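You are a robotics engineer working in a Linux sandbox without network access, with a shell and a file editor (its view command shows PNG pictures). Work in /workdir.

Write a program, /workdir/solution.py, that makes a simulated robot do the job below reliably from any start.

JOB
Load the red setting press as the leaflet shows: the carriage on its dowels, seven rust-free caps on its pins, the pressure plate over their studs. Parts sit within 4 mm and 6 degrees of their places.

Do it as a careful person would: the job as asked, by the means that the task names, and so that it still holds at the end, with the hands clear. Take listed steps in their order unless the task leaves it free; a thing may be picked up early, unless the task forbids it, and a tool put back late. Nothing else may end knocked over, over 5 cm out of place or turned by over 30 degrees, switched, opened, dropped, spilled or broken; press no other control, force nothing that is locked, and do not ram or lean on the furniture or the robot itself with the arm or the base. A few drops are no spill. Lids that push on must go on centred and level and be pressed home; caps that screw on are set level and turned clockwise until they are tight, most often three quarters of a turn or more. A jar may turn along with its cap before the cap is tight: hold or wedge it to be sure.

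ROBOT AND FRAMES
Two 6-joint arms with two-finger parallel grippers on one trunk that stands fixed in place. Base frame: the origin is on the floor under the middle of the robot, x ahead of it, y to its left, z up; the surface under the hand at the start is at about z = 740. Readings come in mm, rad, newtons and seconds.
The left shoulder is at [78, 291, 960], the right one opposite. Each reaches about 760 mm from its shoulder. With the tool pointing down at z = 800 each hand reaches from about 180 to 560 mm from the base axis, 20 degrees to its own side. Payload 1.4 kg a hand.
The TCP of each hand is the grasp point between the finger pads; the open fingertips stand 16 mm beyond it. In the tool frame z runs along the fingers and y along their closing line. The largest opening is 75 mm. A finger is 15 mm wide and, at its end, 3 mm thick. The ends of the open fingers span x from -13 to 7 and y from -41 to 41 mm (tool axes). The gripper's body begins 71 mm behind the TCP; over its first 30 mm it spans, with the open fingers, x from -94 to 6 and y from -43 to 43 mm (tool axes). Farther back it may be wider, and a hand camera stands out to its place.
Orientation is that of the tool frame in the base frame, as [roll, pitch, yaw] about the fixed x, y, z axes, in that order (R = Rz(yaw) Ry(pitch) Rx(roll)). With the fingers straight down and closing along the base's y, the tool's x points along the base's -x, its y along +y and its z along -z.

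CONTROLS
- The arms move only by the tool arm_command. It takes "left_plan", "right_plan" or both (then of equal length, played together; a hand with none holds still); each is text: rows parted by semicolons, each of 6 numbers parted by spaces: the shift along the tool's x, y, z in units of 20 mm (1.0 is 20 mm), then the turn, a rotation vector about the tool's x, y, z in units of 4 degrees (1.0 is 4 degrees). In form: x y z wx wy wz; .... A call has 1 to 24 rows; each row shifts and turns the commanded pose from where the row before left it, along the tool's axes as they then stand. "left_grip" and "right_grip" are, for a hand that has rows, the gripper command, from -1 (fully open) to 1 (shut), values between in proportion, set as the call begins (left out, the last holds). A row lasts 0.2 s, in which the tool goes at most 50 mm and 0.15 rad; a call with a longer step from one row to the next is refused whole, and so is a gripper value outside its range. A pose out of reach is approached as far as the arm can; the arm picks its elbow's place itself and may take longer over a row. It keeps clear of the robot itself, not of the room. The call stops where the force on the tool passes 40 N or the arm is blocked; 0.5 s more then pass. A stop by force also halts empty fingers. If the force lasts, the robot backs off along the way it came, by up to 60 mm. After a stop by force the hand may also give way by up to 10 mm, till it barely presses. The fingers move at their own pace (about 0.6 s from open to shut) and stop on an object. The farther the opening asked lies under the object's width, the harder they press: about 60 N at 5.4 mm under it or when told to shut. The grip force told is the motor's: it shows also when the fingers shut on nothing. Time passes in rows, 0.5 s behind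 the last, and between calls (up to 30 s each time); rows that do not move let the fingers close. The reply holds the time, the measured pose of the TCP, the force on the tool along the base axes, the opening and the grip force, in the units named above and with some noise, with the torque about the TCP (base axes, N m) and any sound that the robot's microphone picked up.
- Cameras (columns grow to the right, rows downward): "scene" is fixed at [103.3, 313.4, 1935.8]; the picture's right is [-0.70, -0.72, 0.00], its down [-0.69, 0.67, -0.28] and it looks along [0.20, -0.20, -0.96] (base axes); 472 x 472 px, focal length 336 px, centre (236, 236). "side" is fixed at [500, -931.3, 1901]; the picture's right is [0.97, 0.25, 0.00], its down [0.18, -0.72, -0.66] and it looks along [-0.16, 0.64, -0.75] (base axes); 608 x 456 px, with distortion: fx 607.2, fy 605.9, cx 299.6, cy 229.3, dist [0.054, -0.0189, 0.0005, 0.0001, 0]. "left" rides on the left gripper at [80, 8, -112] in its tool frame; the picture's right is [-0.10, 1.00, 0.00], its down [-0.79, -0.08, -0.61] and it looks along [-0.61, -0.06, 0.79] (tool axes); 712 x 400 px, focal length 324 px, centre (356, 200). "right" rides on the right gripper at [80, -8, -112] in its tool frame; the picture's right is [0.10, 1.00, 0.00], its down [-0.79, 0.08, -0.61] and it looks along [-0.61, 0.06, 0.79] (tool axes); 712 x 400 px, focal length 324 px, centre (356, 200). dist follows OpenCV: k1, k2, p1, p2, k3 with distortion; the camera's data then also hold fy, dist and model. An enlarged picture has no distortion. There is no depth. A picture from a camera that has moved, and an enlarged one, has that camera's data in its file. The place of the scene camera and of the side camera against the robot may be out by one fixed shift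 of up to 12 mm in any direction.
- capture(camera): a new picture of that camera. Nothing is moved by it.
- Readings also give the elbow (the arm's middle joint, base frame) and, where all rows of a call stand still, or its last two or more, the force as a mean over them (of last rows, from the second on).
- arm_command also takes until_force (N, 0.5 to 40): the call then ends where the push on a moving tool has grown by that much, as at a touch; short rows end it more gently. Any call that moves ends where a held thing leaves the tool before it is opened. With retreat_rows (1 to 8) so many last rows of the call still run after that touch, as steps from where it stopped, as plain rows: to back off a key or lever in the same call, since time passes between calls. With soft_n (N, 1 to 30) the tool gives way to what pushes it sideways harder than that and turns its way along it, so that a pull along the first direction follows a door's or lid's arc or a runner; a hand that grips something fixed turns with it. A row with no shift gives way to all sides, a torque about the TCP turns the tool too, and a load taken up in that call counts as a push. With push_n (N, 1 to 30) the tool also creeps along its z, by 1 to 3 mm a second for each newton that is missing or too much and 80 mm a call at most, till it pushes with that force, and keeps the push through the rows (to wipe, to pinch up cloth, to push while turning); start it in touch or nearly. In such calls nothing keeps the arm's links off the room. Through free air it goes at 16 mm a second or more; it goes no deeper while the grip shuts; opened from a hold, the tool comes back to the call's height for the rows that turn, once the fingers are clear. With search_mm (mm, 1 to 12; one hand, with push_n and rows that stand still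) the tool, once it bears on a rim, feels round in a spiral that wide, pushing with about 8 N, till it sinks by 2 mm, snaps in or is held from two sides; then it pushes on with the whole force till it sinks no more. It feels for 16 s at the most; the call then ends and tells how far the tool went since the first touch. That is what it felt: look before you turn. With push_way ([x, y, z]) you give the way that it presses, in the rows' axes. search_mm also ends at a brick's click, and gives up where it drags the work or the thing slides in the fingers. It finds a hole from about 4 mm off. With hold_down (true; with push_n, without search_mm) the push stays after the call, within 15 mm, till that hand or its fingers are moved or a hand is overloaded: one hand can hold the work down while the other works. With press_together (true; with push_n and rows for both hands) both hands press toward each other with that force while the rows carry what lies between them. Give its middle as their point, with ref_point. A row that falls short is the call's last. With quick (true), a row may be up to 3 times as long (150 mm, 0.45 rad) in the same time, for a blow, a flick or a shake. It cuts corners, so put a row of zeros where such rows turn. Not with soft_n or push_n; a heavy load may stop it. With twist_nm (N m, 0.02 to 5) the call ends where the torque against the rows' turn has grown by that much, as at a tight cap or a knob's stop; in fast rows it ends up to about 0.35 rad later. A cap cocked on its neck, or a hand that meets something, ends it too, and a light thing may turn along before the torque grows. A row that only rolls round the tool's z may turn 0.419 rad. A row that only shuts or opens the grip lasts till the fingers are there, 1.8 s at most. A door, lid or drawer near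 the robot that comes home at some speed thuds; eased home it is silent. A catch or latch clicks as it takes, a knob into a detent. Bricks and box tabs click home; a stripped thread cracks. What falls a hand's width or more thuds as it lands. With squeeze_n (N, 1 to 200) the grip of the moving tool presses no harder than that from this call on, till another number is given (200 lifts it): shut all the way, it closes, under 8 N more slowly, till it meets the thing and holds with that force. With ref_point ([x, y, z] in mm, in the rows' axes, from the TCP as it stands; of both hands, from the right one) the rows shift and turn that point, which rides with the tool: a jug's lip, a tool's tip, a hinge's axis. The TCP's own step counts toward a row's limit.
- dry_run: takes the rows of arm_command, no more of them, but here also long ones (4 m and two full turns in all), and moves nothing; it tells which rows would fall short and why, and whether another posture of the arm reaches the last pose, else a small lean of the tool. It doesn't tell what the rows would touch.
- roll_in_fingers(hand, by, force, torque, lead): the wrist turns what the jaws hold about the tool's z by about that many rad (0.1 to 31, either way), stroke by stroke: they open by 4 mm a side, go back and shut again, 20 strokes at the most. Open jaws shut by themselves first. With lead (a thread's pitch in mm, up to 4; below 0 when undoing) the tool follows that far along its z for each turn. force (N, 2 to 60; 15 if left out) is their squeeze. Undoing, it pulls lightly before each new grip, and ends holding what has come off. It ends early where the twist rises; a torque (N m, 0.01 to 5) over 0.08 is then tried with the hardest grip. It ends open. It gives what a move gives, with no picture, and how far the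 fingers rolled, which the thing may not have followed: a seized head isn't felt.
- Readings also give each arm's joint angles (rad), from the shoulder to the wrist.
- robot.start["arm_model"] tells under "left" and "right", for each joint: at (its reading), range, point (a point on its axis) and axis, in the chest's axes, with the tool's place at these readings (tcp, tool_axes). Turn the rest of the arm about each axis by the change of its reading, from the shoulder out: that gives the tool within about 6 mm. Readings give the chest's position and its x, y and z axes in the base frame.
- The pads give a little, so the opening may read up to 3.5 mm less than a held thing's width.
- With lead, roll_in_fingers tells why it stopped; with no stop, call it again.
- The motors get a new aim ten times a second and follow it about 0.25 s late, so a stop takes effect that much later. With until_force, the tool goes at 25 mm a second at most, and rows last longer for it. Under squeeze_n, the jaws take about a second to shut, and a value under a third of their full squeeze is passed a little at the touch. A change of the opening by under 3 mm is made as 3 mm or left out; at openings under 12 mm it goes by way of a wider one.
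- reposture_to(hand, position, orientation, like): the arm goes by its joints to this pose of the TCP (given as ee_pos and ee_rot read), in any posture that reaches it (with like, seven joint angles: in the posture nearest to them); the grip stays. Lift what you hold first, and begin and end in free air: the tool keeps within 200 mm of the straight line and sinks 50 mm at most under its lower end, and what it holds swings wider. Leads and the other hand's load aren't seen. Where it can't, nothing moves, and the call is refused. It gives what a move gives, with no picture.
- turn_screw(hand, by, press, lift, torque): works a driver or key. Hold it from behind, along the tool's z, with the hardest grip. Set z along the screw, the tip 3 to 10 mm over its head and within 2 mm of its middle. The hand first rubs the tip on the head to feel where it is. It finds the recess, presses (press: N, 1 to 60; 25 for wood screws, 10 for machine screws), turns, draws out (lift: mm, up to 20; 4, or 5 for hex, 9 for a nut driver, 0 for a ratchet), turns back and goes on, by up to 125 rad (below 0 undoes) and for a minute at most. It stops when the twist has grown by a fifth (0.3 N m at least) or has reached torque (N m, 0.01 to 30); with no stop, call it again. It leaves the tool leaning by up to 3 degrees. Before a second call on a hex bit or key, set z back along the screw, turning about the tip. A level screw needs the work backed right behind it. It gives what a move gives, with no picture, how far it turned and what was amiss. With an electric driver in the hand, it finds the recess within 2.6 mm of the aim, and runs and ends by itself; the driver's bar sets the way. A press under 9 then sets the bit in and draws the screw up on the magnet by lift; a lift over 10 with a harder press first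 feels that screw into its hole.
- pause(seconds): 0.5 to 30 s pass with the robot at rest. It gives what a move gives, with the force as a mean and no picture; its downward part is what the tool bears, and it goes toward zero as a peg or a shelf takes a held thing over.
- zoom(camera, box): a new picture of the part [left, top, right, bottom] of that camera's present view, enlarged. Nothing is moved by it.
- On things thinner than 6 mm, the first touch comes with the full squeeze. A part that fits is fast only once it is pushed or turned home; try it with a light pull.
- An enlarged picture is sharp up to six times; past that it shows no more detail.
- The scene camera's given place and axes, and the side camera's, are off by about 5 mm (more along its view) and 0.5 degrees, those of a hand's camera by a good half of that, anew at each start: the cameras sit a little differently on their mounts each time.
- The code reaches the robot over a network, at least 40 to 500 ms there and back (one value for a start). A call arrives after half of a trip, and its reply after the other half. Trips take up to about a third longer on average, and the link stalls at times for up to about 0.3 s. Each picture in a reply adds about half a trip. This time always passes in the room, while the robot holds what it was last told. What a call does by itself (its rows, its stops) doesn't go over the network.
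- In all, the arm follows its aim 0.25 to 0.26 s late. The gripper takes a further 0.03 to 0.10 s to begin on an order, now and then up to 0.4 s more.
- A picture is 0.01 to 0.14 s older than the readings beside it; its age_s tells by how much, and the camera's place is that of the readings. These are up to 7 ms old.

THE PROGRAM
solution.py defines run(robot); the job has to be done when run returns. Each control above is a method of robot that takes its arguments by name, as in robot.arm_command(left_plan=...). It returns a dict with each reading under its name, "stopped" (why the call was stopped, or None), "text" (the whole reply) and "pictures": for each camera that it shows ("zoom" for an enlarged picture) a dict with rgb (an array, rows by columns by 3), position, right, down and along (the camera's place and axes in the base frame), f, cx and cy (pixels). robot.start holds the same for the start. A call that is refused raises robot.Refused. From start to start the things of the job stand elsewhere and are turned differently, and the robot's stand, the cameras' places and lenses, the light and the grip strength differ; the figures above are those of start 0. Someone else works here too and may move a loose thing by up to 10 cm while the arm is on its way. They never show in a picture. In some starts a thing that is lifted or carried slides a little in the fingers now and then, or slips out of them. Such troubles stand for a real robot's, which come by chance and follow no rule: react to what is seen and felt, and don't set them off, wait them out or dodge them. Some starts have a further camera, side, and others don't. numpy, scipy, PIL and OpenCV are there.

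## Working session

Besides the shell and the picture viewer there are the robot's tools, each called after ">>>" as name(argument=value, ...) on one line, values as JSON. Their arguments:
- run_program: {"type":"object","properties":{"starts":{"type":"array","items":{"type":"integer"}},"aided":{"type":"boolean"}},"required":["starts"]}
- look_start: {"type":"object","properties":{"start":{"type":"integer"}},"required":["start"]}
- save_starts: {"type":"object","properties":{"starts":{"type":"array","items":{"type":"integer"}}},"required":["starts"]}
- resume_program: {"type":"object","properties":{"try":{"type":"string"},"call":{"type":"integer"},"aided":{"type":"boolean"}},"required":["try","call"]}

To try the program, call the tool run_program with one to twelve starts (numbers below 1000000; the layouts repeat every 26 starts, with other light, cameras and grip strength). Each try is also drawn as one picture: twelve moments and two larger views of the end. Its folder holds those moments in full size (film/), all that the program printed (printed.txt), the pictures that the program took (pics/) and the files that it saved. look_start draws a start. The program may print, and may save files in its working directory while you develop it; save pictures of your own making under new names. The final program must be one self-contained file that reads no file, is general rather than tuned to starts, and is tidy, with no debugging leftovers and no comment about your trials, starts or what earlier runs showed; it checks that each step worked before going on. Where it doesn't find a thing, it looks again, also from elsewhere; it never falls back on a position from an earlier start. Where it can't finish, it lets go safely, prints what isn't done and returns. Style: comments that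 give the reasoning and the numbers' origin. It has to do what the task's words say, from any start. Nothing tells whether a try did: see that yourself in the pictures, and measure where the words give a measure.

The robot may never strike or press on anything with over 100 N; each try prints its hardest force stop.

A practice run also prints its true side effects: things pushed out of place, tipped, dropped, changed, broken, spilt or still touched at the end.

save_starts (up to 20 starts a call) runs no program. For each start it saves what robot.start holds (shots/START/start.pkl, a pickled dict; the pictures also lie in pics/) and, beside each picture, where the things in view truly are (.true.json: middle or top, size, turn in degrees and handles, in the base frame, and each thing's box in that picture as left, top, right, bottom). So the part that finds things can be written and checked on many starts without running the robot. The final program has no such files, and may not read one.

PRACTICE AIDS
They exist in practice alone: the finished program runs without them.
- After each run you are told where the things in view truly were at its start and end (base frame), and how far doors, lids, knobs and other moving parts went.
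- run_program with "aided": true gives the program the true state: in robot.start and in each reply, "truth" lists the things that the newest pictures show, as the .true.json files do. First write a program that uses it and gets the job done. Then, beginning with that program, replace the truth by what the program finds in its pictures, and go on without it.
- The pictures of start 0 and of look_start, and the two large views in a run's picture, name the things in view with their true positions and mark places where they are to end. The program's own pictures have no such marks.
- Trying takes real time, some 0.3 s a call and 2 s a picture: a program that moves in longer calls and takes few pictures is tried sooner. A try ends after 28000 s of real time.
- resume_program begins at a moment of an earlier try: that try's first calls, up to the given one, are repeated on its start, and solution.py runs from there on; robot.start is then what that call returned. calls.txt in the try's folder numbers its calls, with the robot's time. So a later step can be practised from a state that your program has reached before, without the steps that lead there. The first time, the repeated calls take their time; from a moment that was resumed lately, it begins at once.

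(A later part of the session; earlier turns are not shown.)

```bash
cd /workdir; cat src/f_arm.py src/g_plan.py
```

```text
# ======================================================================================
# An arm.  Its readings are out by a few degrees in each joint; the belief holds that error as a
# lasting part and a small part (play, sag) that is forgotten as the arm moves.
# ======================================================================================
JOINT_ERROR = np.array([1.3, 1.3, 1.3, 3.0, 3.0, 3.5]) * DEG
PLAY = np.r_[np.array([0.15, 0.2, 0.2, 0.3, 0.3, 0.3]) * DEG, 0.6, 0.6, 0.6]
OPEN = 75.0
TOUCH, PRESSING = 15.0, 22.0        # N; the joints' friction explains neither such a rise, nor such a force at rest


class Trouble(Exception):
    """A step did not go as planned; the job looks again and tries anew."""


class Arm:
    def __init__(self, robot, hand, belief):
        self.robot, self.hand, self.belief = robot, hand, belief
        self.error, self.q = np.zeros(15), None
        self.load = self.holds = None        # what it carries, and by which part
        belief.add(self, np.r_[JOINT_ERROR, PLAY])
        self.note(robot.start)
        self.aim = self.read()        # the commanded pose, which the rows move on
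        self.mount = inv(self.read()) @ camera_pose(robot.start["pictures"][hand])
        self.camera = Frame(belief, self.mount, sigma(3, 3, 0.3, 0.3), self)
        self.fingers = Frame(belief, np.eye(4), sigma(0.2, 0.2, 0.1, 0.1), self)

    def note(self, reply):
        self.gap, self.force = reply[self.hand + "_finger_gap"], np.array(reply[self.hand + "_force"])
        self.reads(pose(reply[self.hand + "_ee_pos"],
                        Rotation.from_euler("xyz", reply[self.hand + "_ee_rot"]).as_matrix()))

    def reads(self, T):
        q = inverse(self.hand, T)
        if self.q is not None:
            self.loosen(math.exp(-np.linalg.norm(q - self.q) / 0.7))
        self.q = q

    def loosen(self, keep):
        self.belief.forget(self.index[6:], PLAY, keep)
        self.error[6:] *= keep

    def doubt(self):
        self.belief.P[self.index, self.index] += np.r_[JOINT_ERROR / 3, PLAY] ** 2

    def shift(self, d):
        self.error = self.error + d

    def read(self):
        return forward(self.hand, self.q)[0]

    def joints(self):
        return self.q + self.error[:6] + self.error[6:12]

    def tool(self):
        """Where the tool truly is, as far as is known."""
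        return shifted(forward(self.hand, self.joints())[0], self.error[12:])

    def links(self):
        """The arm as a shape in the base frame: bars 100 mm thick from the board to the gripper's housing."""
        T, points, _ = forward(self.hand, self.joints())
        chain = [points[0] - 50 * UP, *points[1:5], apply(T, (-TCP_ASIDE, 0, -125))]
        shape, ball = Shape(1), ring_points((0, 0), [(25, -43), (50, 0), (25, 43)], 6)
        for a, b in zip(chain, chain[1:]):
            shape.block(np.vstack([a + ball, b + ball]))
        return shape

    def twists(self):
        _, points, axes = forward(self.hand, self.joints())
        J = np.zeros((6, len(self.belief.P)))
        J[:, self.index] = np.hstack([np.hstack([np.cross(points, axes), axes]).T] * 2 + [np.eye(6, 3)])
        return J

    def readings_for(self, T):
        """The joint readings at which the tool truly is at T."""
        return inverse(self.hand, shifted(T, -self.error[12:])) - self.error[:6] - self.error[6:12]

    def command(self, rows, **options):
        """Plays rows (shift and turn along the tool's axes); returns why it was stopped, if it was."""
        plan = "; ".join(" ".join(f"{v:.4f}" for v in np.r_[row[:3] / 20, row[3:] / (4 * DEG)]) for row in rows)
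        try:
            reply = self.robot.arm_command(**{self.hand + "_plan": plan}, **options)
        except self.robot.Refused as refusal:
            raise Trouble(f"a move was refused ({refusal})") from refusal
        self.note(reply)
        stopped = reply["stopped"] or ("out of reach" if "out of reach" in reply["text"] else None)
        for row in rows:
            self.aim = self.aim @ pose(row[:3], turn(row[3:]))
        if stopped or "push_n" in options:
            self.aim = self.read()
        return stopped

    def follow(self, path, pace=30.0, **options):
        """Goes through the true poses of path at pace mm a row; returns why it was stopped, if it was."""
        start, goals = self.read(), list(forward(self.hand, self.readings_for(path))[0])
        while goals:
            # Rows reckoned from the reading keep the command's lead, which makes up for sag.  A lead of over 20 mm
            # (40 if it is upward, as under a load) means that a joint is held, though, and would throw the hand off
            # its path once that is free; it is dropped.
            lead = offset(self.read(), self.aim)
            sag = np.linalg.norm(lead * (1, 1, 1, 250, 250, 250)) < 20 + np.clip(lead[2], 0, 20)
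            at, rows = self.read() if sag else self.aim, []
            while goals and len(rows) < 22:
                d = offset(at, goals[0])
                n = math.ceil(max(np.linalg.norm(d[:3]) / pace, np.linalg.norm(d[3:]) / 0.13, 0.5))
                rows.append((d.reshape(2, 3) @ at[:3, :3]).ravel() / n)
                at = nudge(at, d / n)
                if n == 1:
                    goals.pop(0)
            stopped = self.command(rows + [np.zeros(6)] * (0 if goals else 2), **options)
            if stopped:
                return stopped
        # Stops leave the commanded pose uncertain.  After a long move that ends clear of the joints' stops, nothing
        # is held, so the lead is reckoned afresh.
        if (np.linalg.norm((self.read() - start)[:3, 3]) > 40 and np.linalg.norm(self.force) < TOUCH
                and slack(self, self.tool()) > 0.05):
            self.aim = self.read()
        return None

    def go(self, T, within=1.0, pace=15.0, **options):
        """Goes straight to T, to within so many mm sideways and about twice that in height.  Each move
        comes to rest some 0.6 mm off by chance, so small misses are only half made up for."""
        for _ in range(10):
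            d = offset(self.tool(), T)
            miss = max(np.linalg.norm(d[:2]), abs(d[2]) / 1.8, np.linalg.norm(d[3:]) / (0.7 * DEG))
            if miss < within:
                return None
            stopped = self.follow([nudge(self.tool(), d * (1.0 if miss > 2.0 else 0.6))], pace, **options)
            if stopped or np.linalg.norm(self.force) > PRESSING:
                return stopped or "it presses on something"
        return "it does not get there" if miss > within + 2 else None

    def ease(self):
        """Takes back the command's lead, which grows while the hand bears on something."""
        row = (offset(self.aim, self.read()).reshape(2, 3) @ self.aim[:3, :3]).ravel()
        return self.command([row / 2] * 2 + [np.zeros(6)] * 2)

    def wait(self, **options):
        return self.command([np.zeros(6)] * 5, **options)

    def open(self, gap):
        return self.wait(**{self.hand + "_grip": 1 - gap / (OPEN / 2)})

    def picture(self):
        data = self.robot.capture(camera=self.hand)["pictures"][self.hand]
        self.reads(camera_pose(data) @ inv(self.mount))
        return Picture(data, self.camera)


def hand_balls(gap):
    """The gripper as balls (x, y, z, radius) in the tool frame; points where it has to get into gaps."""
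    balls = []
    for z in (16, 11, 5, -2, -11, -20, -30, -41, -52, -64):
        x0, t = (np.interp(-z, -FINGER[:, 0], FINGER[:, i]) for i in (1, 2))
        xs = np.linspace(x0, 6, 2 + int((6 - x0) / (7 if z > -25 else 16)))
        balls += [(x, k * (gap / 2 + y), z, 0) for x in xs for y in (0, t) for k in (-1, 1)]
    balls += [(x, y, -77, 14) for x in np.linspace(-82, -6, 5) for y in (-31, -10, 10, 31)]            # body
    balls += [(x, y, z, 1) for x in np.linspace(-94, 6, 6) for y in (-43, 43) for z in (-64, -90)]
    balls += [(-44, 0, z, 32) for z in (-105, -125, -145)]                                             # housing
    balls += [(86 + 0.79 * a - 0.61 * b, y, -120 + 0.61 * a + 0.79 * b, 8)                             # camera
              for a, y, b in box_points((-17, 17), (-17, 17), (-7, 7))]
    return np.array(balls + [(87, 0, -118, 25), (50, 0, -118, 14), (20, 0, -118, 14)])                 # its bracket


def link_balls(points, axes):
    """Forearm, wrist and their motors as balls, about 5 mm fatter than they are, for an array of postures."""
    _, _, elbow, wrist, knuckle, _ = np.moveaxis(points, 1, 0)
    centres = [elbow + s * (wrist - elbow) for s in np.linspace(0, 1, 7)]
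    centres += [(wrist + knuckle) / 2] + [knuckle + s * axes[:, 4] for s in (0, 22, 44)]
    return np.dstack([np.stack(centres, 1), np.tile([55] + [48] * 6 + [46, 39, 39, 39], (len(points), 1))])


def thing_balls(shape):
    points = np.vstack([solid.points for solid in shape.solids] + [shape.points[::4]])
    return np.c_[points, np.zeros(len(points))]


# ======================================================================================
# Planning: how much room a pose has, free ways between poses, and holds.
# ======================================================================================
AMPLE, TIGHT = 30.0, 1.0        # more clearance than the one makes no difference, less than the other will not do
LOOSE_TOP = TRAY_FLOOR + CAP_TOP
LIFT = 100.0                    # takes a thing's underside over all loose things


class Room:
    """Obstacles, given as (shape, pose)."""

    def __init__(self, obstacles):
        self.groups = []
        for shape, T in obstacles:
            boxes = [apply(T, solid.points) for solid in shape.solids]
            self.groups.append((inv(T), shape.solids, np.min([b.min(0) for b in boxes], 0),
                                np.max([b.max(0) for b in boxes], 0)))

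    def clearance(self, balls):
        """The least distance from the obstacles for each set of balls (sets x balls x 4)."""
        return self.each(balls[..., :3].reshape(-1, 3), balls[..., 3].ravel()).reshape(balls.shape[:2]).min(1)

    def each(self, P, r=0.0):
        least, r = np.full(len(P), AMPLE), r + np.zeros(len(P))
        close = lambda Q, reach, low, high: np.flatnonzero(
            (np.abs(Q - (low + high) / 2) < (high - low) / 2 + reach[:, None] + AMPLE).all(1))
        for back, solids, low, high in self.groups:
            i = close(P, r, low, high)
            local, reach = apply(back, P[i]), r[i]
            for solid in solids if len(i) else ():
                j = close(local, reach, solid.low, solid.high)
                least[i[j]] = np.minimum(least[i[j]], solid.distance(local[j]) - reach[j])
        return least


def placed(poses, balls):
    poses = np.asarray(poses)
    P = balls[:, :3] @ poses[:, :3, :3].transpose(0, 2, 1) + poses[:, None, :3, 3]
    return np.concatenate([P, np.broadcast_to(balls[:, 3:], (*P.shape[:2], 1))], 2)


def slack(arm, T):
    """How far (rad) the joints are from their stops, and from a straight or a tightly folded elbow.  The range
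    binds the readings; the stops themselves bind the true angles, which are known to 3 degrees."""
    read, true = arm.readings_for(T), inverse(arm.hand, T)
    low, high = np.minimum(read, true - 3 * DEG), np.maximum(read, true + 3 * DEG)
    return np.minimum(np.minimum(low - JOINT_LOW, JOINT_HIGH - high).min(-1),
                      np.minimum(read[..., 2] - FOREARM_BEND - 0.2, 2.65 - read[..., 2]))


def clearance(arm, room, poses, balls):
    """For each tool pose, the room that the arm has with these balls on its tool."""
    hand, (_, points, axes) = placed(poses, balls), forward(arm.hand, inverse(arm.hand, poses))
    # The robot keeps its hand 40 mm off the middle line of the upper arm.
    off, along = hand[..., :3] - points[:, 1:2], unit(points[:, 2:3] - points[:, 1:2])
    off -= np.clip((off * along).sum(2, keepdims=True), 0, UPPER_ARM) * along
    own = (np.linalg.norm(off, axis=2) - hand[..., 3]).min(1) - 45
    return np.minimum(own, room.clearance(np.concatenate([hand, link_balls(points, axes)], 1)))


def polar(arm, T):
    v = T[:3, 3] - ARM_BASE[arm.hand]
    azimuth = math.atan2(v[1], v[0])
    return np.array([azimuth, math.hypot(v[0], v[1]), T[2, 3]]), rot_z(-azimuth) @ T[:3, :3]


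def from_polar(arm, c, R):
    x, y, _ = ARM_BASE[arm.hand]
    return pose((x + c[1] * math.cos(c[0]), y + c[1] * math.sin(c[0]), c[2]), rot_z(c[0]) @ R)


def sweep(arm, A, B):
    """Poses from A to B, 25 mm or 0.1 rad apart, on an arc about the arm's base."""
    (a, Ra), (b, Rb) = polar(arm, A), polar(arm, B)
    swing, spin = abs(b[0] - a[0]), turn_vector(Rb @ Ra.T)
    length = math.hypot(swing * max(a[1], b[1]), *(b - a)[1:])
    n = math.ceil(max(length / 25, (np.linalg.norm(spin) + swing) / 0.1, 0.5))
    return [from_polar(arm, a + s * (b - a), turn(s * spin) @ Ra) for s in np.arange(1, n + 1) / n]


def find_way(arm, room, balls, A, B, margin=14.0):
    """Poses from A to B that keep the margin (less near an end that has less itself), or None.
    Two trees grow from the ends toward random poses till they meet; then corners are cut."""
    ends = np.array([A[:3, 3], B[:3, 3]])
    tight = clearance(arm, room, [A, B], balls) - 1.5
    stiff = min(0.03, slack(arm, A) - 0.02, slack(arm, B) - 0.02)

    def leg(start, end):
        """The free part of the sweep, and whether that is all of it."""
        poses = sweep(arm, start, end)
        away = np.linalg.norm(np.array(poses)[:, None, :3, 3] - ends, axis=2)
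        free = clearance(arm, room, poses, balls) >= np.minimum(margin, (tight + 0.1 * away).min(1))
        n = np.argmin(np.r_[free & (slack(arm, poses) >= stiff), False])
        return poses[:n], n == len(poses)

    def grow(tree, T):
        """A tree is a list of ways from its root; the one that ends nearest to T is carried on toward it."""
        way = min(tree, key=lambda w: np.linalg.norm(offset(w[-1], T) * (1, 1, 1, 150, 150, 150)))
        poses, whole = leg(way[-1], T)
        tree += [way + poses[:n] for n in {len(poses) // 2, len(poses)} if n]
        return way + poses, whole

    (a, Ra), (b, Rb) = polar(arm, A), polar(arm, B)
    random, trees, T = np.random.default_rng(0), ([[A]], [[B]]), B
    for n in range(600):
        out, _ = grow(trees[n % 2], T)
        back, met = grow(trees[1 - n % 2], out[-1])
        if met:
            way = (out + back[-2::-1])[::1 - 2 * (n % 2)]
            for _ in range(min(25, 5 * n)):
                i, j = sorted(random.integers(len(way), size=2))
                poses, whole = leg(way[i], way[j])
                if whole and len(poses) < j - i:
                    way[i + 1:j + 1] = poses
            return way[1:]
        s = random.choice([0, 1, random.random()])
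        R = Ra if random.random() > s else Rb
        R = rot_z(random.random() * math.atan2(R[0, 1], R[1, 1]) + random.normal(0, 0.15)) @ R
        if (not arm.load or n > 200) and random.random() < 0.4:        # a load is tilted only if nothing else helps
            R = R @ turn([0, random.uniform(-0.6, 0.6), 0])
        T = from_polar(arm, a + s * (b - a) + random.random() * random.uniform((-0.4, -260, -40), (0.4, 100, 220)), R)
    return None


PINCH = np.array([-1.0, 0.0, 10.0])       # a line through this point crosses the fingertip fully at any tilt
HEADINGS = np.arange(36) * 10 * DEG
SYMMETRY = {"cap": 36, "plate": 6, "carriage": 1}       # how many of the headings' turns leave a thing the same


def crowding(room):
    """A cost for having only so many mm of room: 1 at 8 mm, 8 at 2 mm, too much under TIGHT."""
    return np.where(room < TIGHT, np.inf, np.exp((8 - np.maximum(room, 0)) / 2.9))


def pose_costs(arm, room, poses, balls, lift, leeway=0.0):
    """What each tool pose costs, from which the hand is to go straight up by lift, or which it comes down to."""
    ease = np.minimum(slack(arm, poses), slack(arm, shifted(poses, lift * UP))) + 0.03 * leeway
    least = np.where(ease > 0.01, AMPLE, 0.0)
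    for rise in np.linspace(0, lift, 3):
        i = np.flatnonzero(least >= TIGHT)
        if len(i):
            least[i] = np.minimum(least[i], clearance(arm, room, shifted(poses[i], rise * UP), balls) + leeway)
    tilt = np.arctan2(-poses[:, 2, 0], -poses[:, 2, 2])        # a moderate forward tilt shows the camera the most
    return crowding(least) + 3 * np.exp(-np.maximum(ease, 0) / 0.15) + ((tilt - 20 * DEG) / (35 * DEG)) ** 2


def end_hold(floor, R):
    """A hold on an upright round part, with the fingertips down to the height floor."""
    lowest = min((R @ (np.array([x, 0, FINGER[0, 0]]) - PINCH))[2] for x in (6, FINGER[0, 1]))
    return pose((floor - lowest) * UP - R @ PINCH, R)


def side_hold(height, depth, R):
    """A hold across a cap's side, with the fingertips' leading corner at that height and depth beyond its axis."""
    inward = unit(R[:, 2] * (1, 1, 0))
    corner = max((R @ (x, 0, FINGER[0, 0]) for x in (6, FINGER[0, 1])), key=lambda p: p @ inward)
    return pose(height * UP + depth * inward - corner, R)


class Holds:
    """All the holds of one sort on a round part: tool poses in the thing's frame, as an array by variant, tilt and
    heading.  A variant is a cost (for being less firm) and a function that makes the pose from the tool's axes."""

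    def __init__(self, kind, width, opening, variants, tilts=range(-45, 91, 5)):
        self.kind, self.width, self.opening = kind, width, opening
        self.size = (len(variants), len(tilts), len(HEADINGS))
        self.poses = np.array([make(tool_axes(h, t * DEG)) for _, make in variants for t in tilts for h in HEADINGS])
        self.cost = np.array([cost for cost, _ in variants])[:, None, None]
        self.balls = hand_balls(opening)

    def gripped(self, gap):
        """The pads give by up to 3.5 mm, and the stud has a groove."""
        return -5.5 < gap - self.width < 2.5

    def at(self, arm, room, T, lift=LIFT):
        """What each hold costs on a thing at the pose T, which the open fingers have to pass on their way down."""
        poses, own = T @ self.poses, Room([(SHAPES[self.kind], T)])
        cost = pose_costs(arm, room, poses, self.balls, lift)
        # The robot's board should not come between the hand's camera and the thing.
        cost += 3 * SHAPES["trunk"].solids[0].hides(apply(T, 30 * UP), (poses @ arm.camera.T)[:, :3, 3], 10.0)
        i = np.flatnonzero(np.isfinite(cost))
        for rise in (0, 10, 20) if len(i) and (self.kind == "carriage" or lean_of(T) > 12 * DEG) else ():
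            cost[i] += crowding(own.clearance(placed(shifted(poses[i], rise * UP), self.balls)) + 2) / 6
        return cost.reshape(self.size)

    def any_turn(self, cost):
        """The costs at a place where the thing may be set down in any of its equal turns."""
        n = SYMMETRY[self.kind]
        return np.min([np.roll(cost, k * 36 // n, -1) for k in range(n)], 0)


def end_holds(kind, width, opening, *floors):
    return Holds(kind, width, opening, [(1.5 * n, functools.partial(end_hold, z)) for n, z in enumerate(floors)])


def side_holds(cost, height, depth):
    radius = STUD_RADIUS if height > CAP_SHOULDER else CAP_RADIUS
    width = 2 * math.sqrt(radius ** 2 - min(depth, 0) ** 2)
    return Holds("cap", width, width + (7 if depth < 0 else 10), [(cost, functools.partial(side_hold, height, depth))],
                 [*range(-162, -17, 6), *range(18, 163, 6)])


# A cap is held by its stud, the carriage by its centre pin, the plate by its knob.
HOLDS = {"cap": end_holds("cap", 2 * STUD_RADIUS, 24.0, CAP_SHOULDER + 1.5),
         "carriage": end_holds("carriage", 27.4, 39.0, 17.0, 25.0),
         "plate": end_holds("plate", 29.6, 44.0, 15.0, 24.0)}
# A fallen cap is also held by its side: at its middle, or near its open end if it is far off.  Where it has rolled
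# against something, the fingertips take its stud, or stop short of its axis: at 7 mm, a friction of 0.4 still holds.
SIDE_HOLDS = [side_holds(*sort) for sort in ((0, CAP_MIDDLE, 10), (2, CAP_MIDDLE, 5), (4, 14, 7), (6, CAP_MIDDLE, 0),
                                             (8, 10, 2), (8, 71, 1), (12, CAP_MIDDLE, -7), (13, 20, -7), (14, 47, -6),
                                             (16, 6, -6))]
HOOK = hand_balls(0)[hand_balls(0)[:, 2] < -10]       # the shut gripper, less the tips that go into a hole


def best_hook(arm, room, plate):
    """The roomiest tool pose with the lowest corner of the shut fingertips in a hole of the plate, and its room.
    That corner goes to 1.5 mm over the table, which leaves 5 mm of the hole's wall to pull on."""
    poses, tip = [], np.array(box_points((FINGER[0, 1], 6), (-3, 3), (16,)))
    azimuth, holes = polar(arm, plate)[0][0], apply(plate, np.c_[PINS[1:], np.full(6, 1.5)])
    for swing, tilt, roll in itertools.product(range(-60, 61, 5), range(20, 56, 2), range(-30, 31, 10)):
        R = tool_axes(azimuth + swing * DEG, tilt * DEG) @ rot_z(roll * DEG)
        corner = min(tip @ R.T, key=lambda p: p[2])
        poses += [T for T in (pose(hole - corner, R) for hole in holes) if slack(arm, T) > 0.05]
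    free = [c for i in range(0, len(poses), 500) for c in clearance(arm, room, poses[i:i + 500], HOOK)]
    return max(zip(free, poses), key=lambda option: option[0], default=(-np.inf, None))


def slides(arm, room, plate, hook):
    """Straight pulls from a hook that keep arm and plate clear: the tool's last pose, and the plate's."""
    for way in ring_points((0, 0), [(1, 0)], 24):
        middle = plate[:3, 3]
        for length in range(10, 181, 10):
            T = shifted(hook, length * way)
            tip = np.r_[apply(T, (0, 0, 16))[:2], middle[2]]
            if (tip - middle) @ way < 15:
                break                                    # that would be a push, which goes astray
            middle = tip + 50 * unit(middle - tip)       # the plate trails behind its hole
            rim = ring_points(middle, [(68 + 6, middle[2] + 10)])
            if (slack(arm, T) < 0.03 or clearance(arm, room, [T], HOOK)[0] < 0 or room.each(rim).min() < 0
                    or room.each(rim - 20 * UP).max() > 0):
                break
            if length % 30 == 0:
                yield T, pose(middle, plate[:3, :3])
```

```bash
cd /workdir; sed -n 1,270p src/i_job.py
```

```text
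# ======================================================================================
# Getting about and looking round.
# ======================================================================================
PARKED = 135 * DEG        # swung back this far, an arm neither hides the table nor is in the other's way


def in_sight(C, points, blockers):
    """Which points a hand's camera at the pose C shows; its picture spans 1.1 by 0.62 times the depth each way."""
    Q = apply(inv(C), points)
    return (np.abs(Q[:, :2]) < Q[:, 2:] * (1.05, 0.58)).all(1) & unhidden(Q, blockers)


class Scout:
    def __init__(self, robot):
        self.world, self.active, self.calibrated = World(robot), None, []

    def balls(self, arm):
        balls = hand_balls(arm.gap)
        return np.vstack([balls, placed([arm.load.T], arm.load.balls)[0]]) if arm.load else balls

    def approach(self, arm, T, **options):
        stopped = arm.go(T, **options)
        if stopped:
            raise Trouble(f"the hand was stopped ({stopped})")

    def rise(self, arm, by):
        self.approach(arm, shifted(arm.tool(), by * UP), within=3.0)

    def travel(self, arm, T):
        """Goes to T above all loose things, since any of them may have been moved meanwhile."""
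        balls = placed([arm.tool()], self.balls(arm))[0]
        low = TABLE + LOOSE_TOP + 10 - (balls[:, 2] - balls[:, 3]).min()
        if low > 5:
            self.rise(arm, low)
        way = find_way(arm, self.world.room(arm, cover=True), self.balls(arm), arm.tool(), T)
        if way is None:
            raise Trouble("there is no free way")
        stopped = arm.follow(way, pace=30.0)
        if stopped:
            raise Trouble(f"the arm was stopped on its way ({stopped})")
        self.approach(arm, T, within=2.0)

    def drawn_in(self, arm, azimuth=None):
        """So high and so near to its base, the hand can swing all round; without an azimuth it is parked."""
        azimuth = PARKED * np.sign(ARM_BASE[arm.hand][1]) if azimuth is None else azimuth
        return from_polar(arm, (azimuth, 240, 1000), tool_axes(0, 10 * DEG))

    def swing(self, arm, azimuth=None):
        first = self.drawn_in(arm, polar(arm, arm.tool())[0][0])
        stopped = arm.follow(sweep(arm, arm.tool(), first) + sweep(arm, first, self.drawn_in(arm, azimuth)), pace=40.0)
        if stopped:
            raise Trouble(f"the arm was stopped on its way ({stopped})")

    def begin(self):
        """Clears the fixed cameras' view, then finds the press and what stands round it."""
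        world = self.world
        for arm in world.arms:
            self.swing(arm)
        if not any(world.find_press(world.capture(name), name) for name in world.cameras):
            for arm in world.arms:
                for azimuth in (-45, 0, 45):
                    if not world.press:
                        self.swing(arm, azimuth * DEG)
                        world.find_press(arm.picture())
                self.swing(arm)
        if not world.press:
            raise Trouble("the press is not to be seen")
        for name in world.cameras:
            if any(world.lacks(kind) for kind in KINDS):
                world.survey(name)

    def use(self, arm):
        """Only one arm is out at a time."""
        if self.active and self.active is not arm:
            self.travel(self.active, self.drawn_in(self.active))
        self.active = arm
        if arm and arm not in self.calibrated:
            self.calibrate(arm)

    def calibrate(self, arm):
        """The fingers tell where the camera sits on the hand, and the press tells the joints' errors."""
        belief, sightings = self.world.belief, 0
        azimuth = polar(arm, self.world.press.world())[0][0]
        for radius, swing, tilt in ((290, 0, 25), (330, 0.25, 5), (260, -0.15, 15), (310, 0.1, 35)):
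            swing *= np.sign(azimuth)
            self.travel(arm, from_polar(arm, (azimuth - swing, radius, 1000), tool_axes(2 * swing, tilt * DEG)))
            picture = arm.picture()
            outline = fit(picture, gripper_shape(round(arm.gap, 1)), *belief.predict(arm.camera, arm.fingers), [])
            if outline and outline.score > MATCH:
                belief.measure(arm.camera, arm.fingers, outline)
            if self.world.sight_press(picture):
                self.world.observe(picture)
                sightings += 1
            if sightings == 2:
                self.calibrated.append(arm)
                return
        raise Trouble(f"the {arm.hand} hand's camera does not show the press")

    def look(self, arm, wanted=None):
        """Measures what the hand's camera shows, and keeps an eye out for what is missing."""
        picture = arm.picture()
        seen = self.world.observe(picture)
        self.world.seek([picture], wanted)
        return seen

    def viewpoints(self, arm, points, but=None):
        """Free tool poses from which the hand's camera sees the points, best first."""
        middle, poses, costs = points.mean(0), [], []
        azimuth = polar(arm, pose(middle))[0][0]
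        for distance, tilt, swing in itertools.product((210, 250, 300, 370, 450), range(-25, 51, 15),
                                                       range(-100, 101, 20)):
            R = tool_axes(azimuth + swing * DEG, tilt * DEG)
            # 22 degrees ahead of the tool's z lies the part of the picture that the fingers leave free.
            sight = R @ (-math.sin(22 * DEG), 0, math.cos(22 * DEG))
            T = pose(middle - distance * sight - R @ arm.camera.T[:3, 3], R)
            if slack(arm, T) > 0.08:
                poses.append(T)
                costs.append(distance / 100 + abs(swing) / 80 + abs(tilt - 15) / 40)
        if not poses:
            return []
        room, ranked = clearance(arm, self.world.room(arm, cover=True), poses, self.balls(arm)), []
        for T, cost, free in zip(poses, costs, room):
            if free > 14:
                C = T @ arm.camera.T
                ranked.append((cost + 6 * (1 - in_sight(C, points, self.world.blockers(C, but, False)).mean()), T))
        return [T for _, T in sorted(ranked, key=lambda r: r[0])]

    def inspect(self, arm, thing):
        """Has a hand's camera measure a thing from close by, from up to three sides."""
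        self.use(arm)
        views = self.viewpoints(arm, thing.points()[::5], thing)
        for _ in range(3):
            if not views or thing not in self.world.things:
                break
            first = views[0]
            views = [T for T in views if np.linalg.norm(((T - first) @ arm.camera.T)[:3, 3]) > 90]
            with contextlib.suppress(Trouble):
                self.travel(arm, first)
                if thing in self.look(arm):
                    return True
        return False

    def trace(self):
        """Looks round where things have vanished, since what is not known cannot be kept clear of."""
        world = self.world
        while world.lost and self.active:
            kind, colour, place = world.lost.pop()
            for T in self.viewpoints(self.active, place + ring_points((0, 0), [(110, 30)]))[:1] * world.lacks(kind):
                self.travel(self.active, T)
                self.look(self.active, (kind, colour))

    def find(self, kind, colour):
        """The loose things of a kind and colour.  If none is known, the fixed cameras look again,
        then the hands go over the table, first where the scene camera cannot see."""
        world = self.world
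        self.trace()
        for name in world.cameras:
            if not world.loose(kind, colour):
                self.use(None)
                world.survey(name, (kind, colour))
        places = world.free(kind, world.table(25.0)) + 30 * UP
        C = world.cameras["scene"].world()
        reach = np.array([np.linalg.norm(places[:, :2] - base[:2], axis=1) for base in ARM_BASE.values()])
        urgency = 1000 * ~unhidden(apply(inv(C), places), world.blockers(C)) - reach.min(0)
        left = reach.min(0) < 800
        while not world.loose(kind, colour) and left.any():
            i = np.flatnonzero(left)[urgency[left].argmax()]
            arm, apart = world.arms[reach[:, i].argmin()], np.linalg.norm(places - places[i], axis=1)
            views = self.viewpoints(arm, places[left & (apart < 90)])
            left &= apart > (30 if views else 90)
            for T in views[:1]:
                with contextlib.suppress(Trouble):        # with no way to this view, a neighbour's will do
                    self.use(arm)
                    self.travel(arm, T)
                    self.look(arm, (kind, colour))
                    # A place is done when it has been seen from near, with room round it for a whole thing.
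                    C = arm.camera.world()
                    Q = apply(inv(C), places)
                    left &= ~(unhidden(Q, world.blockers(C)) & (np.abs(Q[:, :2]) < Q[:, 2:] * (0.85, 0.45)).all(1)
                              & (Q[:, 2] < 400))
        if kind == "cap" and colour not in world.may_lie and not world.loose(kind, colour):
            world.may_lie.add(colour)
            return self.find(kind, colour)
        return world.loose(kind, colour)


# ======================================================================================
# The job.
# ======================================================================================
class Seat:
    """Where a thing is to go: a pose on another thing, how far above it their parts begin to overlap,
    and from how high it has to come straight down."""

    def __init__(self, base, T, depth=0.0, lift=LIFT):
        self.base, self.T, self.depth, self.lift, self.thing = base, T, depth, lift, None

    def world(self):
        return self.base.world() @ self.T

    def moved(self, X):
        return Seat(self.base, self.T @ X)

    def bears(self, thing):
        """The job allows 4 mm and 6 degrees; a quarter of that is left for the error of measuring."""
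        X = inv(self.world()) @ thing.world()
        yaw = 0 if thing.kind == "cap" else wrap(yaw_of(X), 2 * math.pi / SYMMETRY[thing.kind])
        return (np.linalg.norm(X[:2, 3]) < 3 and abs(X[2, 3]) < 3
                and max(lean_of(X), abs(yaw)) < 4.5 * DEG)


Plan = collections.namedtuple("Plan", "cost arm holds hold goal")


class Job(Scout):
    def __init__(self, robot):
        super().__init__(robot)
        self.tried = []        # the arms and tool poses of the holds that have not got a thing anywhere

    # ---------------------------------------------------------------- planning a transfer
    def plan(self, thing, seat):
        """The arm and the hold to take a thing with, and where to: its seat, or a free spot from which another
        hold or the other arm gets it there.  A fallen cap may first have to be laid where it can be stood up."""
        ends, arms, start = HOLDS[thing.kind], self.world.arms, thing.world()
        rooms = [self.world.room(arm, thing) for arm in arms]
        costs = lambda holds, T, lift=LIFT: np.array([holds.at(arm, room, T, lift) for arm, room in zip(arms, rooms)])
        takes, plans = {}, [Plan(np.inf, None, None, None, None)]
        for holds in [ends] * (lean_of(start) < 95 * DEG) + SIDE_HOLDS * thing.fallen():
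            take = costs(holds, start) + holds.cost
            for arm, T in self.tried:
                # A hold that has failed, and those within 25 mm and 25 degrees of it, give way to others.
                X = inv(T) @ start @ holds.poses
                alike = ((np.linalg.norm(X[:, :3, 3], axis=1) < 25)
                         & (np.einsum("nii->n", X[:, :3, :3]) > 1 + 2 * math.cos(25 * DEG)))
                take[arms.index(arm)] += 6 * alike.reshape(holds.size)
            if np.isfinite(take).any():
                takes[holds] = take
        takes = dict(sorted(takes.items(), key=lambda item: (item[0] is not ends, item[1].min()))[:3])

        def consider(goal, there, onward):
            """there: the end holds' costs at the goal; onward: what is left to pay from there."""
            for holds in takes if np.isfinite(onward) else ():
                if holds is ends or goal is not seat:
                    total = takes[holds] + holds.any_turn(there if holds is ends else costs(holds, goal.world()))
                    i, j = divmod(int(total.argmin()), len(holds.poses))
                    plans.append(Plan(total.min() + onward, arms[i], holds, holds.poses[j], goal))

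        best = lambda: min(plans, key=lambda plan: plan.cost)
        leave = ends.any_turn(costs(ends, seat.world(), seat.lift))
        consider(seat, leave, 0)
        for spot in self.spots(thing) if takes and best().cost > 14 else ():
            there, detour = costs(ends, spot.world()), 5 + np.linalg.norm((spot.world() - start)[:3, 3]) / 200
            for k in range(36 // SYMMETRY[thing.kind]):
                rolled = np.roll(there, -k, -1)
                onward = (rolled + ends.cost + leave).min() + detour
                consider(spot.moved(flat(0, 0, 0, HEADINGS[k])), rolled, onward)
            for Z in LYING[::3] if thing.fallen() and best().cost > onward + 20 else ():
                lying = costs(ends, spot.world() @ Z)
                consider(spot.moved(Z), lying, (lying + ends.cost + ends.any_turn(there)).min() + onward + 15)
        return best()

    def spots(self, thing):
        """Free spots on the table, well apart: the nearest, and those in easy reach of both arms, or of one."""
        world, half = self.world, 40.0 if thing.fallen() else KINDS[thing.kind].half
        places, C = world.table(15.0), world.cameras["scene"].world()
        # Where the scene camera cannot see, there may stand something that is not known.
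        fixed = [(shape, X, 0.0) for shape, X, _ in world.blockers(C)
                 if shape in (SHAPES["press"], SHAPES["trunk"])]
        blind = places[~unhidden(apply(inv(C), places + 40 * UP), fixed)]
```

```bash
cd /workdir; sed -n 271,530p src/i_job.py
```

```text
        others = Room([(t.shape, t.world()) for t in world.things if t is not thing and not t.arm]
                      + [(SHAPES["trunk"], flat(0, 0, -60))])
        inside = (np.abs(apply(inv(world.press.world()), places)[:, :2] - (-18, 52)) < np.array([198, 588]) - half)
        places = places[inside.all(1) & (others.each(places + 4 * UP, half) > 22)
                        & (cdist(places, blind).min(1, initial=np.inf) > half + 15)]
        spots, (left, right) = [], ARM_BASE.values()
        for centres, easy in ([([thing.middle()], 0)] + [([left, right], 380)] * 4
                              + [([base], easy) for base in (left, right) for easy in (260, 400, 520)]):
            if len(places):
                best = places[np.abs(cdist(places[:, :2], np.array(centres)[:, :2]) - easy).max(1).argmin()]
                spots.append(Seat(world.press, inv(world.press.world()) @ flat(*best)))
                places = places[np.linalg.norm(places - best, axis=1) > 60]
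        return spots

    def best_turn(self, arm, seat, count):
        """The cost and the turn, of so many, that suit best for setting down the load as it is held now."""
        turns = np.array(turned(np.arange(count) * 360 / count))
        cost = pose_costs(arm, self.world.room(arm), seat.world() @ turns @ inv(arm.load.T), arm.holds.balls,
                          seat.lift, leeway=1.0)
        return cost.min(), turns[cost.argmin()]

    # ---------------------------------------------------------------- taking
    def descend(self, arm, thing, hold, balls):
        """Brings the tool to a pose in a thing's frame from above, aiming anew from each picture."""
        goal = lambda rise: shifted(thing.world() @ hold, rise * UP)
        there, tips = placed([goal(0)], balls)[0], apply(goal(0), (6, 0, 16))[2]
        over = thing.points()[:, 2].max() + 8 - tips
        entry = max(TABLE + LOOSE_TOP + 10 - (there[:, 2] - there[:, 3]).min(), over + 4)
        self.travel(arm, goal(entry))
        seen = False
        for rise in [entry] + [over] * bool(over < entry - 20) + [0.0]:
            if rise == 0 and not seen:
                raise Trouble(f"the {thing.kind} does not show before the fingers")
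            self.approach(arm, goal(rise), within=2.0, until_force=TOUCH)
            seen |= thing in self.look(arm)
            if thing not in self.world.things:
                raise Trouble(f"the {thing.kind} is not where it was")
            if clearance(arm, self.world.room(arm, thing), [goal(0)], balls)[0] < -1:
                raise Trouble(f"something has come too near to the {thing.kind}")
            self.approach(arm, goal(rise), within=1.5 if rise else 1.0)

    def take(self, arm, thing, holds, hold):
        arm.open(holds.opening)
        self.descend(arm, thing, hold, holds.balls)
        if arm.open(0) or not holds.gripped(arm.gap):
            arm.open(min(OPEN, max(holds.opening, arm.gap + 9)))
            raise Trouble(f"the fingers did not close on the {thing.kind} as they should")
        T = inv(arm.tool()) @ thing.world()
        T[1, 3] -= apply(T, apply(hold, PINCH))[1]        # the fingers centre it
        thing.put(T, sigma(1.5, 1.5, 1.5, 1.5), arm)
        arm.load, arm.holds, thing.seated = thing, holds, False
        arm.loosen(0.0)

    def check_load(self, arm):
        """Measures how the load sits in the fingers, where it may have slid."""
        thing = arm.load
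        thing.doubt(sigma(0.3, 0.3, 0.3, 0.3))
        if not arm.holds.gripped(arm.gap):
            raise Trouble(f"the {thing.kind} has slipped out")
        if thing not in self.look(arm):
            raise Trouble(f"the {thing.kind} does not show in the fingers")

    def draw_near(self, plate):
        """A plate that no hold reaches is hooked by a hole and slid over the table to where one does."""
        world, holds = self.world, HOLDS["plate"]
        rooms = {arm: world.room(arm, plate) for arm in world.arms}
        arm = max(world.arms, key=lambda arm: best_hook(arm, rooms[arm], plate.world())[0])
        if not self.inspect(arm, plate):
            raise Trouble("the plate is not where it was")
        rooms = {arm: world.room(arm, plate) for arm in world.arms}
        free, hook = best_hook(arm, rooms[arm], plate.world())
        pulls = list(slides(arm, rooms[arm], plate.world(), hook)) if free > 0 else []
        if not pulls:
            raise Trouble("the plate is out of reach")
        # The slide is not exact, so it goes to where there are many good holds.
        merits = [sum(np.exp(-(holds.at(a, rooms[a], P) + holds.cost) / 5).sum() for a in rooms) for _, P in pulls]
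        end, P = pulls[int(np.argmax(merits))]
        pull = (end - hook)[:3, 3]
        arm.open(0)
        self.descend(arm, plate, inv(plate.world()) @ hook, HOOK)
        plate.T = P
        world.forget(plate)
        arm.follow([shifted(arm.tool(), pull)], pace=5.0, until_force=25)
        arm.follow([shifted(arm.tool(), -5 * unit(pull))])       # off the hole's wall
        self.rise(arm, LIFT)

    # ---------------------------------------------------------------- setting down
    def lower(self, arm, seat, goal):
        """Lowers the load to 1.5 mm over its seat, aiming anew from each picture; False if it catches."""
        for rise in [seat.depth + 6] + [10.0] * (seat.depth > 30) + [1.5]:
            if arm.go(goal(rise), within=2.0, until_force=TOUCH):
                return False
            for _ in range(3):
                self.check_load(arm)
                miss = offset(arm.tool(), goal(rise))
                if rise < seat.depth and np.linalg.norm(miss * (1, 1, 0.5, 40, 40, 40)) > 4:
                    return False        # it has been pushed round in the fingers
                # The dowels and the studs leave 2 mm of play; the pins' cones guide a cap.
                if arm.go(goal(rise), within=0.55 if seat.depth and rise < 30 else 1.5):
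                    return False
                if np.linalg.norm(miss[:2]) < 1.5:
                    break
        return True

    def set_down(self, arm, seat):
        thing = arm.load
        for attempt in range(3):
            cost, Z = self.best_turn(arm, seat, SYMMETRY[thing.kind])
            if not np.isfinite(cost):
                raise Trouble(f"the {thing.kind} cannot be set down there as it is held")
            goal = lambda rise: shifted(seat.world() @ Z @ inv(thing.T), rise * UP)
            self.travel(arm, goal(seat.lift))
            self.check_load(arm)
            if np.linalg.norm(offset(arm.tool(), goal(seat.lift))[:3]) > 5 and attempt < 2:
                continue        # it has slid, so the hand's room has to be checked again
            if self.lower(arm, seat, goal):
                return self.release(arm, seat)
            if not seat.depth and np.linalg.norm(offset(arm.tool(), goal(0))[:3]) < 12:
                arm.ease()        # on a bare spot, that is the table: far from the press its height is less sure
                return self.release(arm, seat)
            if seat.depth and attempt:
                # Aiming by sight has failed before: feel for the way in, with a light push.
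                arm.wait(push_n=8, search_mm=4, push_way=[float(v) for v in -arm.tool()[2, :3]])
            self.check_load(arm)
            if seat.bears(thing):
                return self.release(arm, seat)
            self.rise(arm, (goal(seat.lift) - arm.tool())[2, 3])
        raise Trouble(f"the {thing.kind} does not go onto its seat")

    def release(self, arm, seat):
        thing, T = arm.load, arm.load.world()
        arm.open(arm.holds.opening)
        thing.put(T if seat.depth or lean_of(T) > 25 * DEG else flat(*T[:2, 3], TABLE, yaw_of(T)),
                  thing.spread(1.5, 1.5, 1.5, 1))
        arm.load, seat.thing, thing.seated, self.tried = None, thing, seat.depth > 0, []
        arm.loosen(0.0)
        self.look(arm)
        self.rise(arm, thing.points()[:, 2].max() + 25 - apply(arm.tool(), (6, 0, 16))[2])

    def let_go(self, seat=None):
        """Empties the hand after a failed step.  What it still holds is stood on a free spot, by touch."""
        arm = self.active
        if not (arm and arm.load):
            return
        thing, T = arm.load, arm.load.world()
        arm.open(0)
        if arm.gap < 5:
            arm.load = None
            if seat and np.linalg.norm((T - seat.world())[:2, 3]) < 12:
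                # Lost right over its seat, it has most likely dropped onto it; that is looked at first.
                thing.put(flat(*seat.world()[:3, 3], yaw_of(T)), thing.spread(2, 2, 2, 2))
                seat.thing, thing.seated = thing, True
            else:
                self.world.forget(thing)
            return
        spots = [spot.moved(Z) for spot in self.spots(thing) for Z in turned([0]) + LYING[::3] * thing.fallen()]
        options = [(*self.best_turn(arm, spot, 36), spot) for spot in spots]
        for cost, Z, spot in sorted(options, key=lambda option: option[0]):
            if not np.isfinite(cost) or arm.gap < 5:
                break
            goal = lambda rise: shifted(spot.world() @ Z @ inv(thing.T), rise * UP)
            try:
                self.travel(arm, goal(LIFT))
            except Trouble:
                continue
            self.look(arm)
            arm.follow([goal(-4)], pace=5.0, until_force=TOUCH)
            return self.release(arm, spot)
        raise Trouble(f"there is no spot to put the {thing.kind} down")

    # ---------------------------------------------------------------- the steps
    def bring(self, things, seat):
        """Takes the handiest of these things to its seat, or a step nearer to it."""
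        thing, plan = min(((thing, self.plan(thing, seat)) for thing in things),
                          key=lambda pair: pair[1].cost + 30 * max(0, SURE - pair[0].score))
        colour = thing.colour()
        if not self.inspect(plan.arm or min(self.world.arms, key=lambda arm: polar(arm, thing.world())[0][1]), thing):
            if thing in self.world.things and not thing.seated:
                self.world.forget(thing)
            raise Trouble(f"the {thing.kind} is not where it was")
        if thing.colour() != colour:
            raise Trouble("from close by the cap has another colour")
        _, arm, holds, hold, goal = self.plan(thing, seat)
        if not arm:
            if thing.kind != "plate" or thing.seated:
                thing.set_aside = not thing.seated        # it may be a false find, so others are sought
                raise Trouble(f"there is no hold for the {thing.kind}")
            return self.draw_near(thing)
        self.tried.append((arm, thing.world() @ hold))
        self.use(arm)
        self.take(arm, thing, holds, hold)
        seat.thing = None
        self.rise(arm, LIFT)
        self.check_load(arm)
        self.set_down(arm, goal)

    def fill(self, seat, kind, colour=None):
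        """Puts a thing on a seat and sees that it sits there; whatever fails is looked at and tried anew."""
        reason = f"the {kind} does not sit right"
        for _ in range(16):
            try:
                self.let_go(seat)
                if seat.thing and not self.inspect(self.active, seat.thing):
                    self.world.forget(seat.thing)
                    seat.thing = None
                if seat.thing and seat.bears(seat.thing):
                    return
                things = [seat.thing] if seat.thing else self.find(kind, colour)
                if not things:
                    reason = f"no such {kind} is to be seen within reach"
                    break
                self.bring(things, seat)
            except Trouble as trouble:
                reason = str(trouble)
        raise Trouble(reason)

    def load_press(self, todo):
        """The leaflet's steps in their order; each is struck off todo when it is done."""
        self.begin()
        bed = Seat(self.world.press, pose((0, 0, BED)), DOWEL_TOP - BED)
        self.fill(bed, "carriage")
        todo.pop(0)
        carriage, pins = bed.thing, {}
        for pin, colour in CAPS:
            # From 92 mm up, a cap passes over those that are seated.
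            pins[pin] = Seat(carriage, pose((*PINS[pin], COLLAR)), PIN_TOP - COLLAR, 92.0)
            self.fill(pins[pin], "cap", colour)
            todo.pop(0)
        for pin, colour in CAPS:
            if pins[pin].thing.missed or not pins[pin].bears(pins[pin].thing):
                self.fill(pins[pin], "cap", colour)
        # The caps have play on their pins, so the plate is aimed at their studs as they stand.
        ring = np.array(PINS[1:])
        studs = np.array([apply(inv(carriage.world()) @ pins[pin].thing.world(), CAP_TOP * UP) for pin in range(1, 7)])
        yaw = (ring[:, 0] * studs[:, 1] - ring[:, 1] * studs[:, 0]).sum() / (ring ** 2).sum()
        self.fill(Seat(carriage, flat(*studs.mean(0)[:2], COLLAR + CAP_SHOULDER, yaw), CAP_TOP - CAP_SHOULDER, 40.0),
                  "plate")
        todo.pop(0)


# The leaflet: blue in the middle, then olive on the front left pin and every other one, then bright between them.
CAPS = [(0, "blue"), (1, "olive"), (5, "olive"), (3, "olive"), (6, "bright"), (2, "bright"), (4, "bright")]


def run(robot):
    job = Job(robot)
    todo = ["the carriage"] + [f"the {colour} cap of pin {pin}" for pin, colour in CAPS] + ["the pressure plate"]
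    try:
        job.load_press(todo)
    except (Trouble, robot.Refused) as trouble:
        print(f"Stopped: {trouble}. Not in place: {', '.join(todo)}.")
    try:
        job.let_go()
        job.use(None)
    except (Trouble, robot.Refused) as trouble:
        print(f"The {job.active.hand} hand is not parked: {trouble}.")
    if not todo:
        print("The press is loaded.")
```

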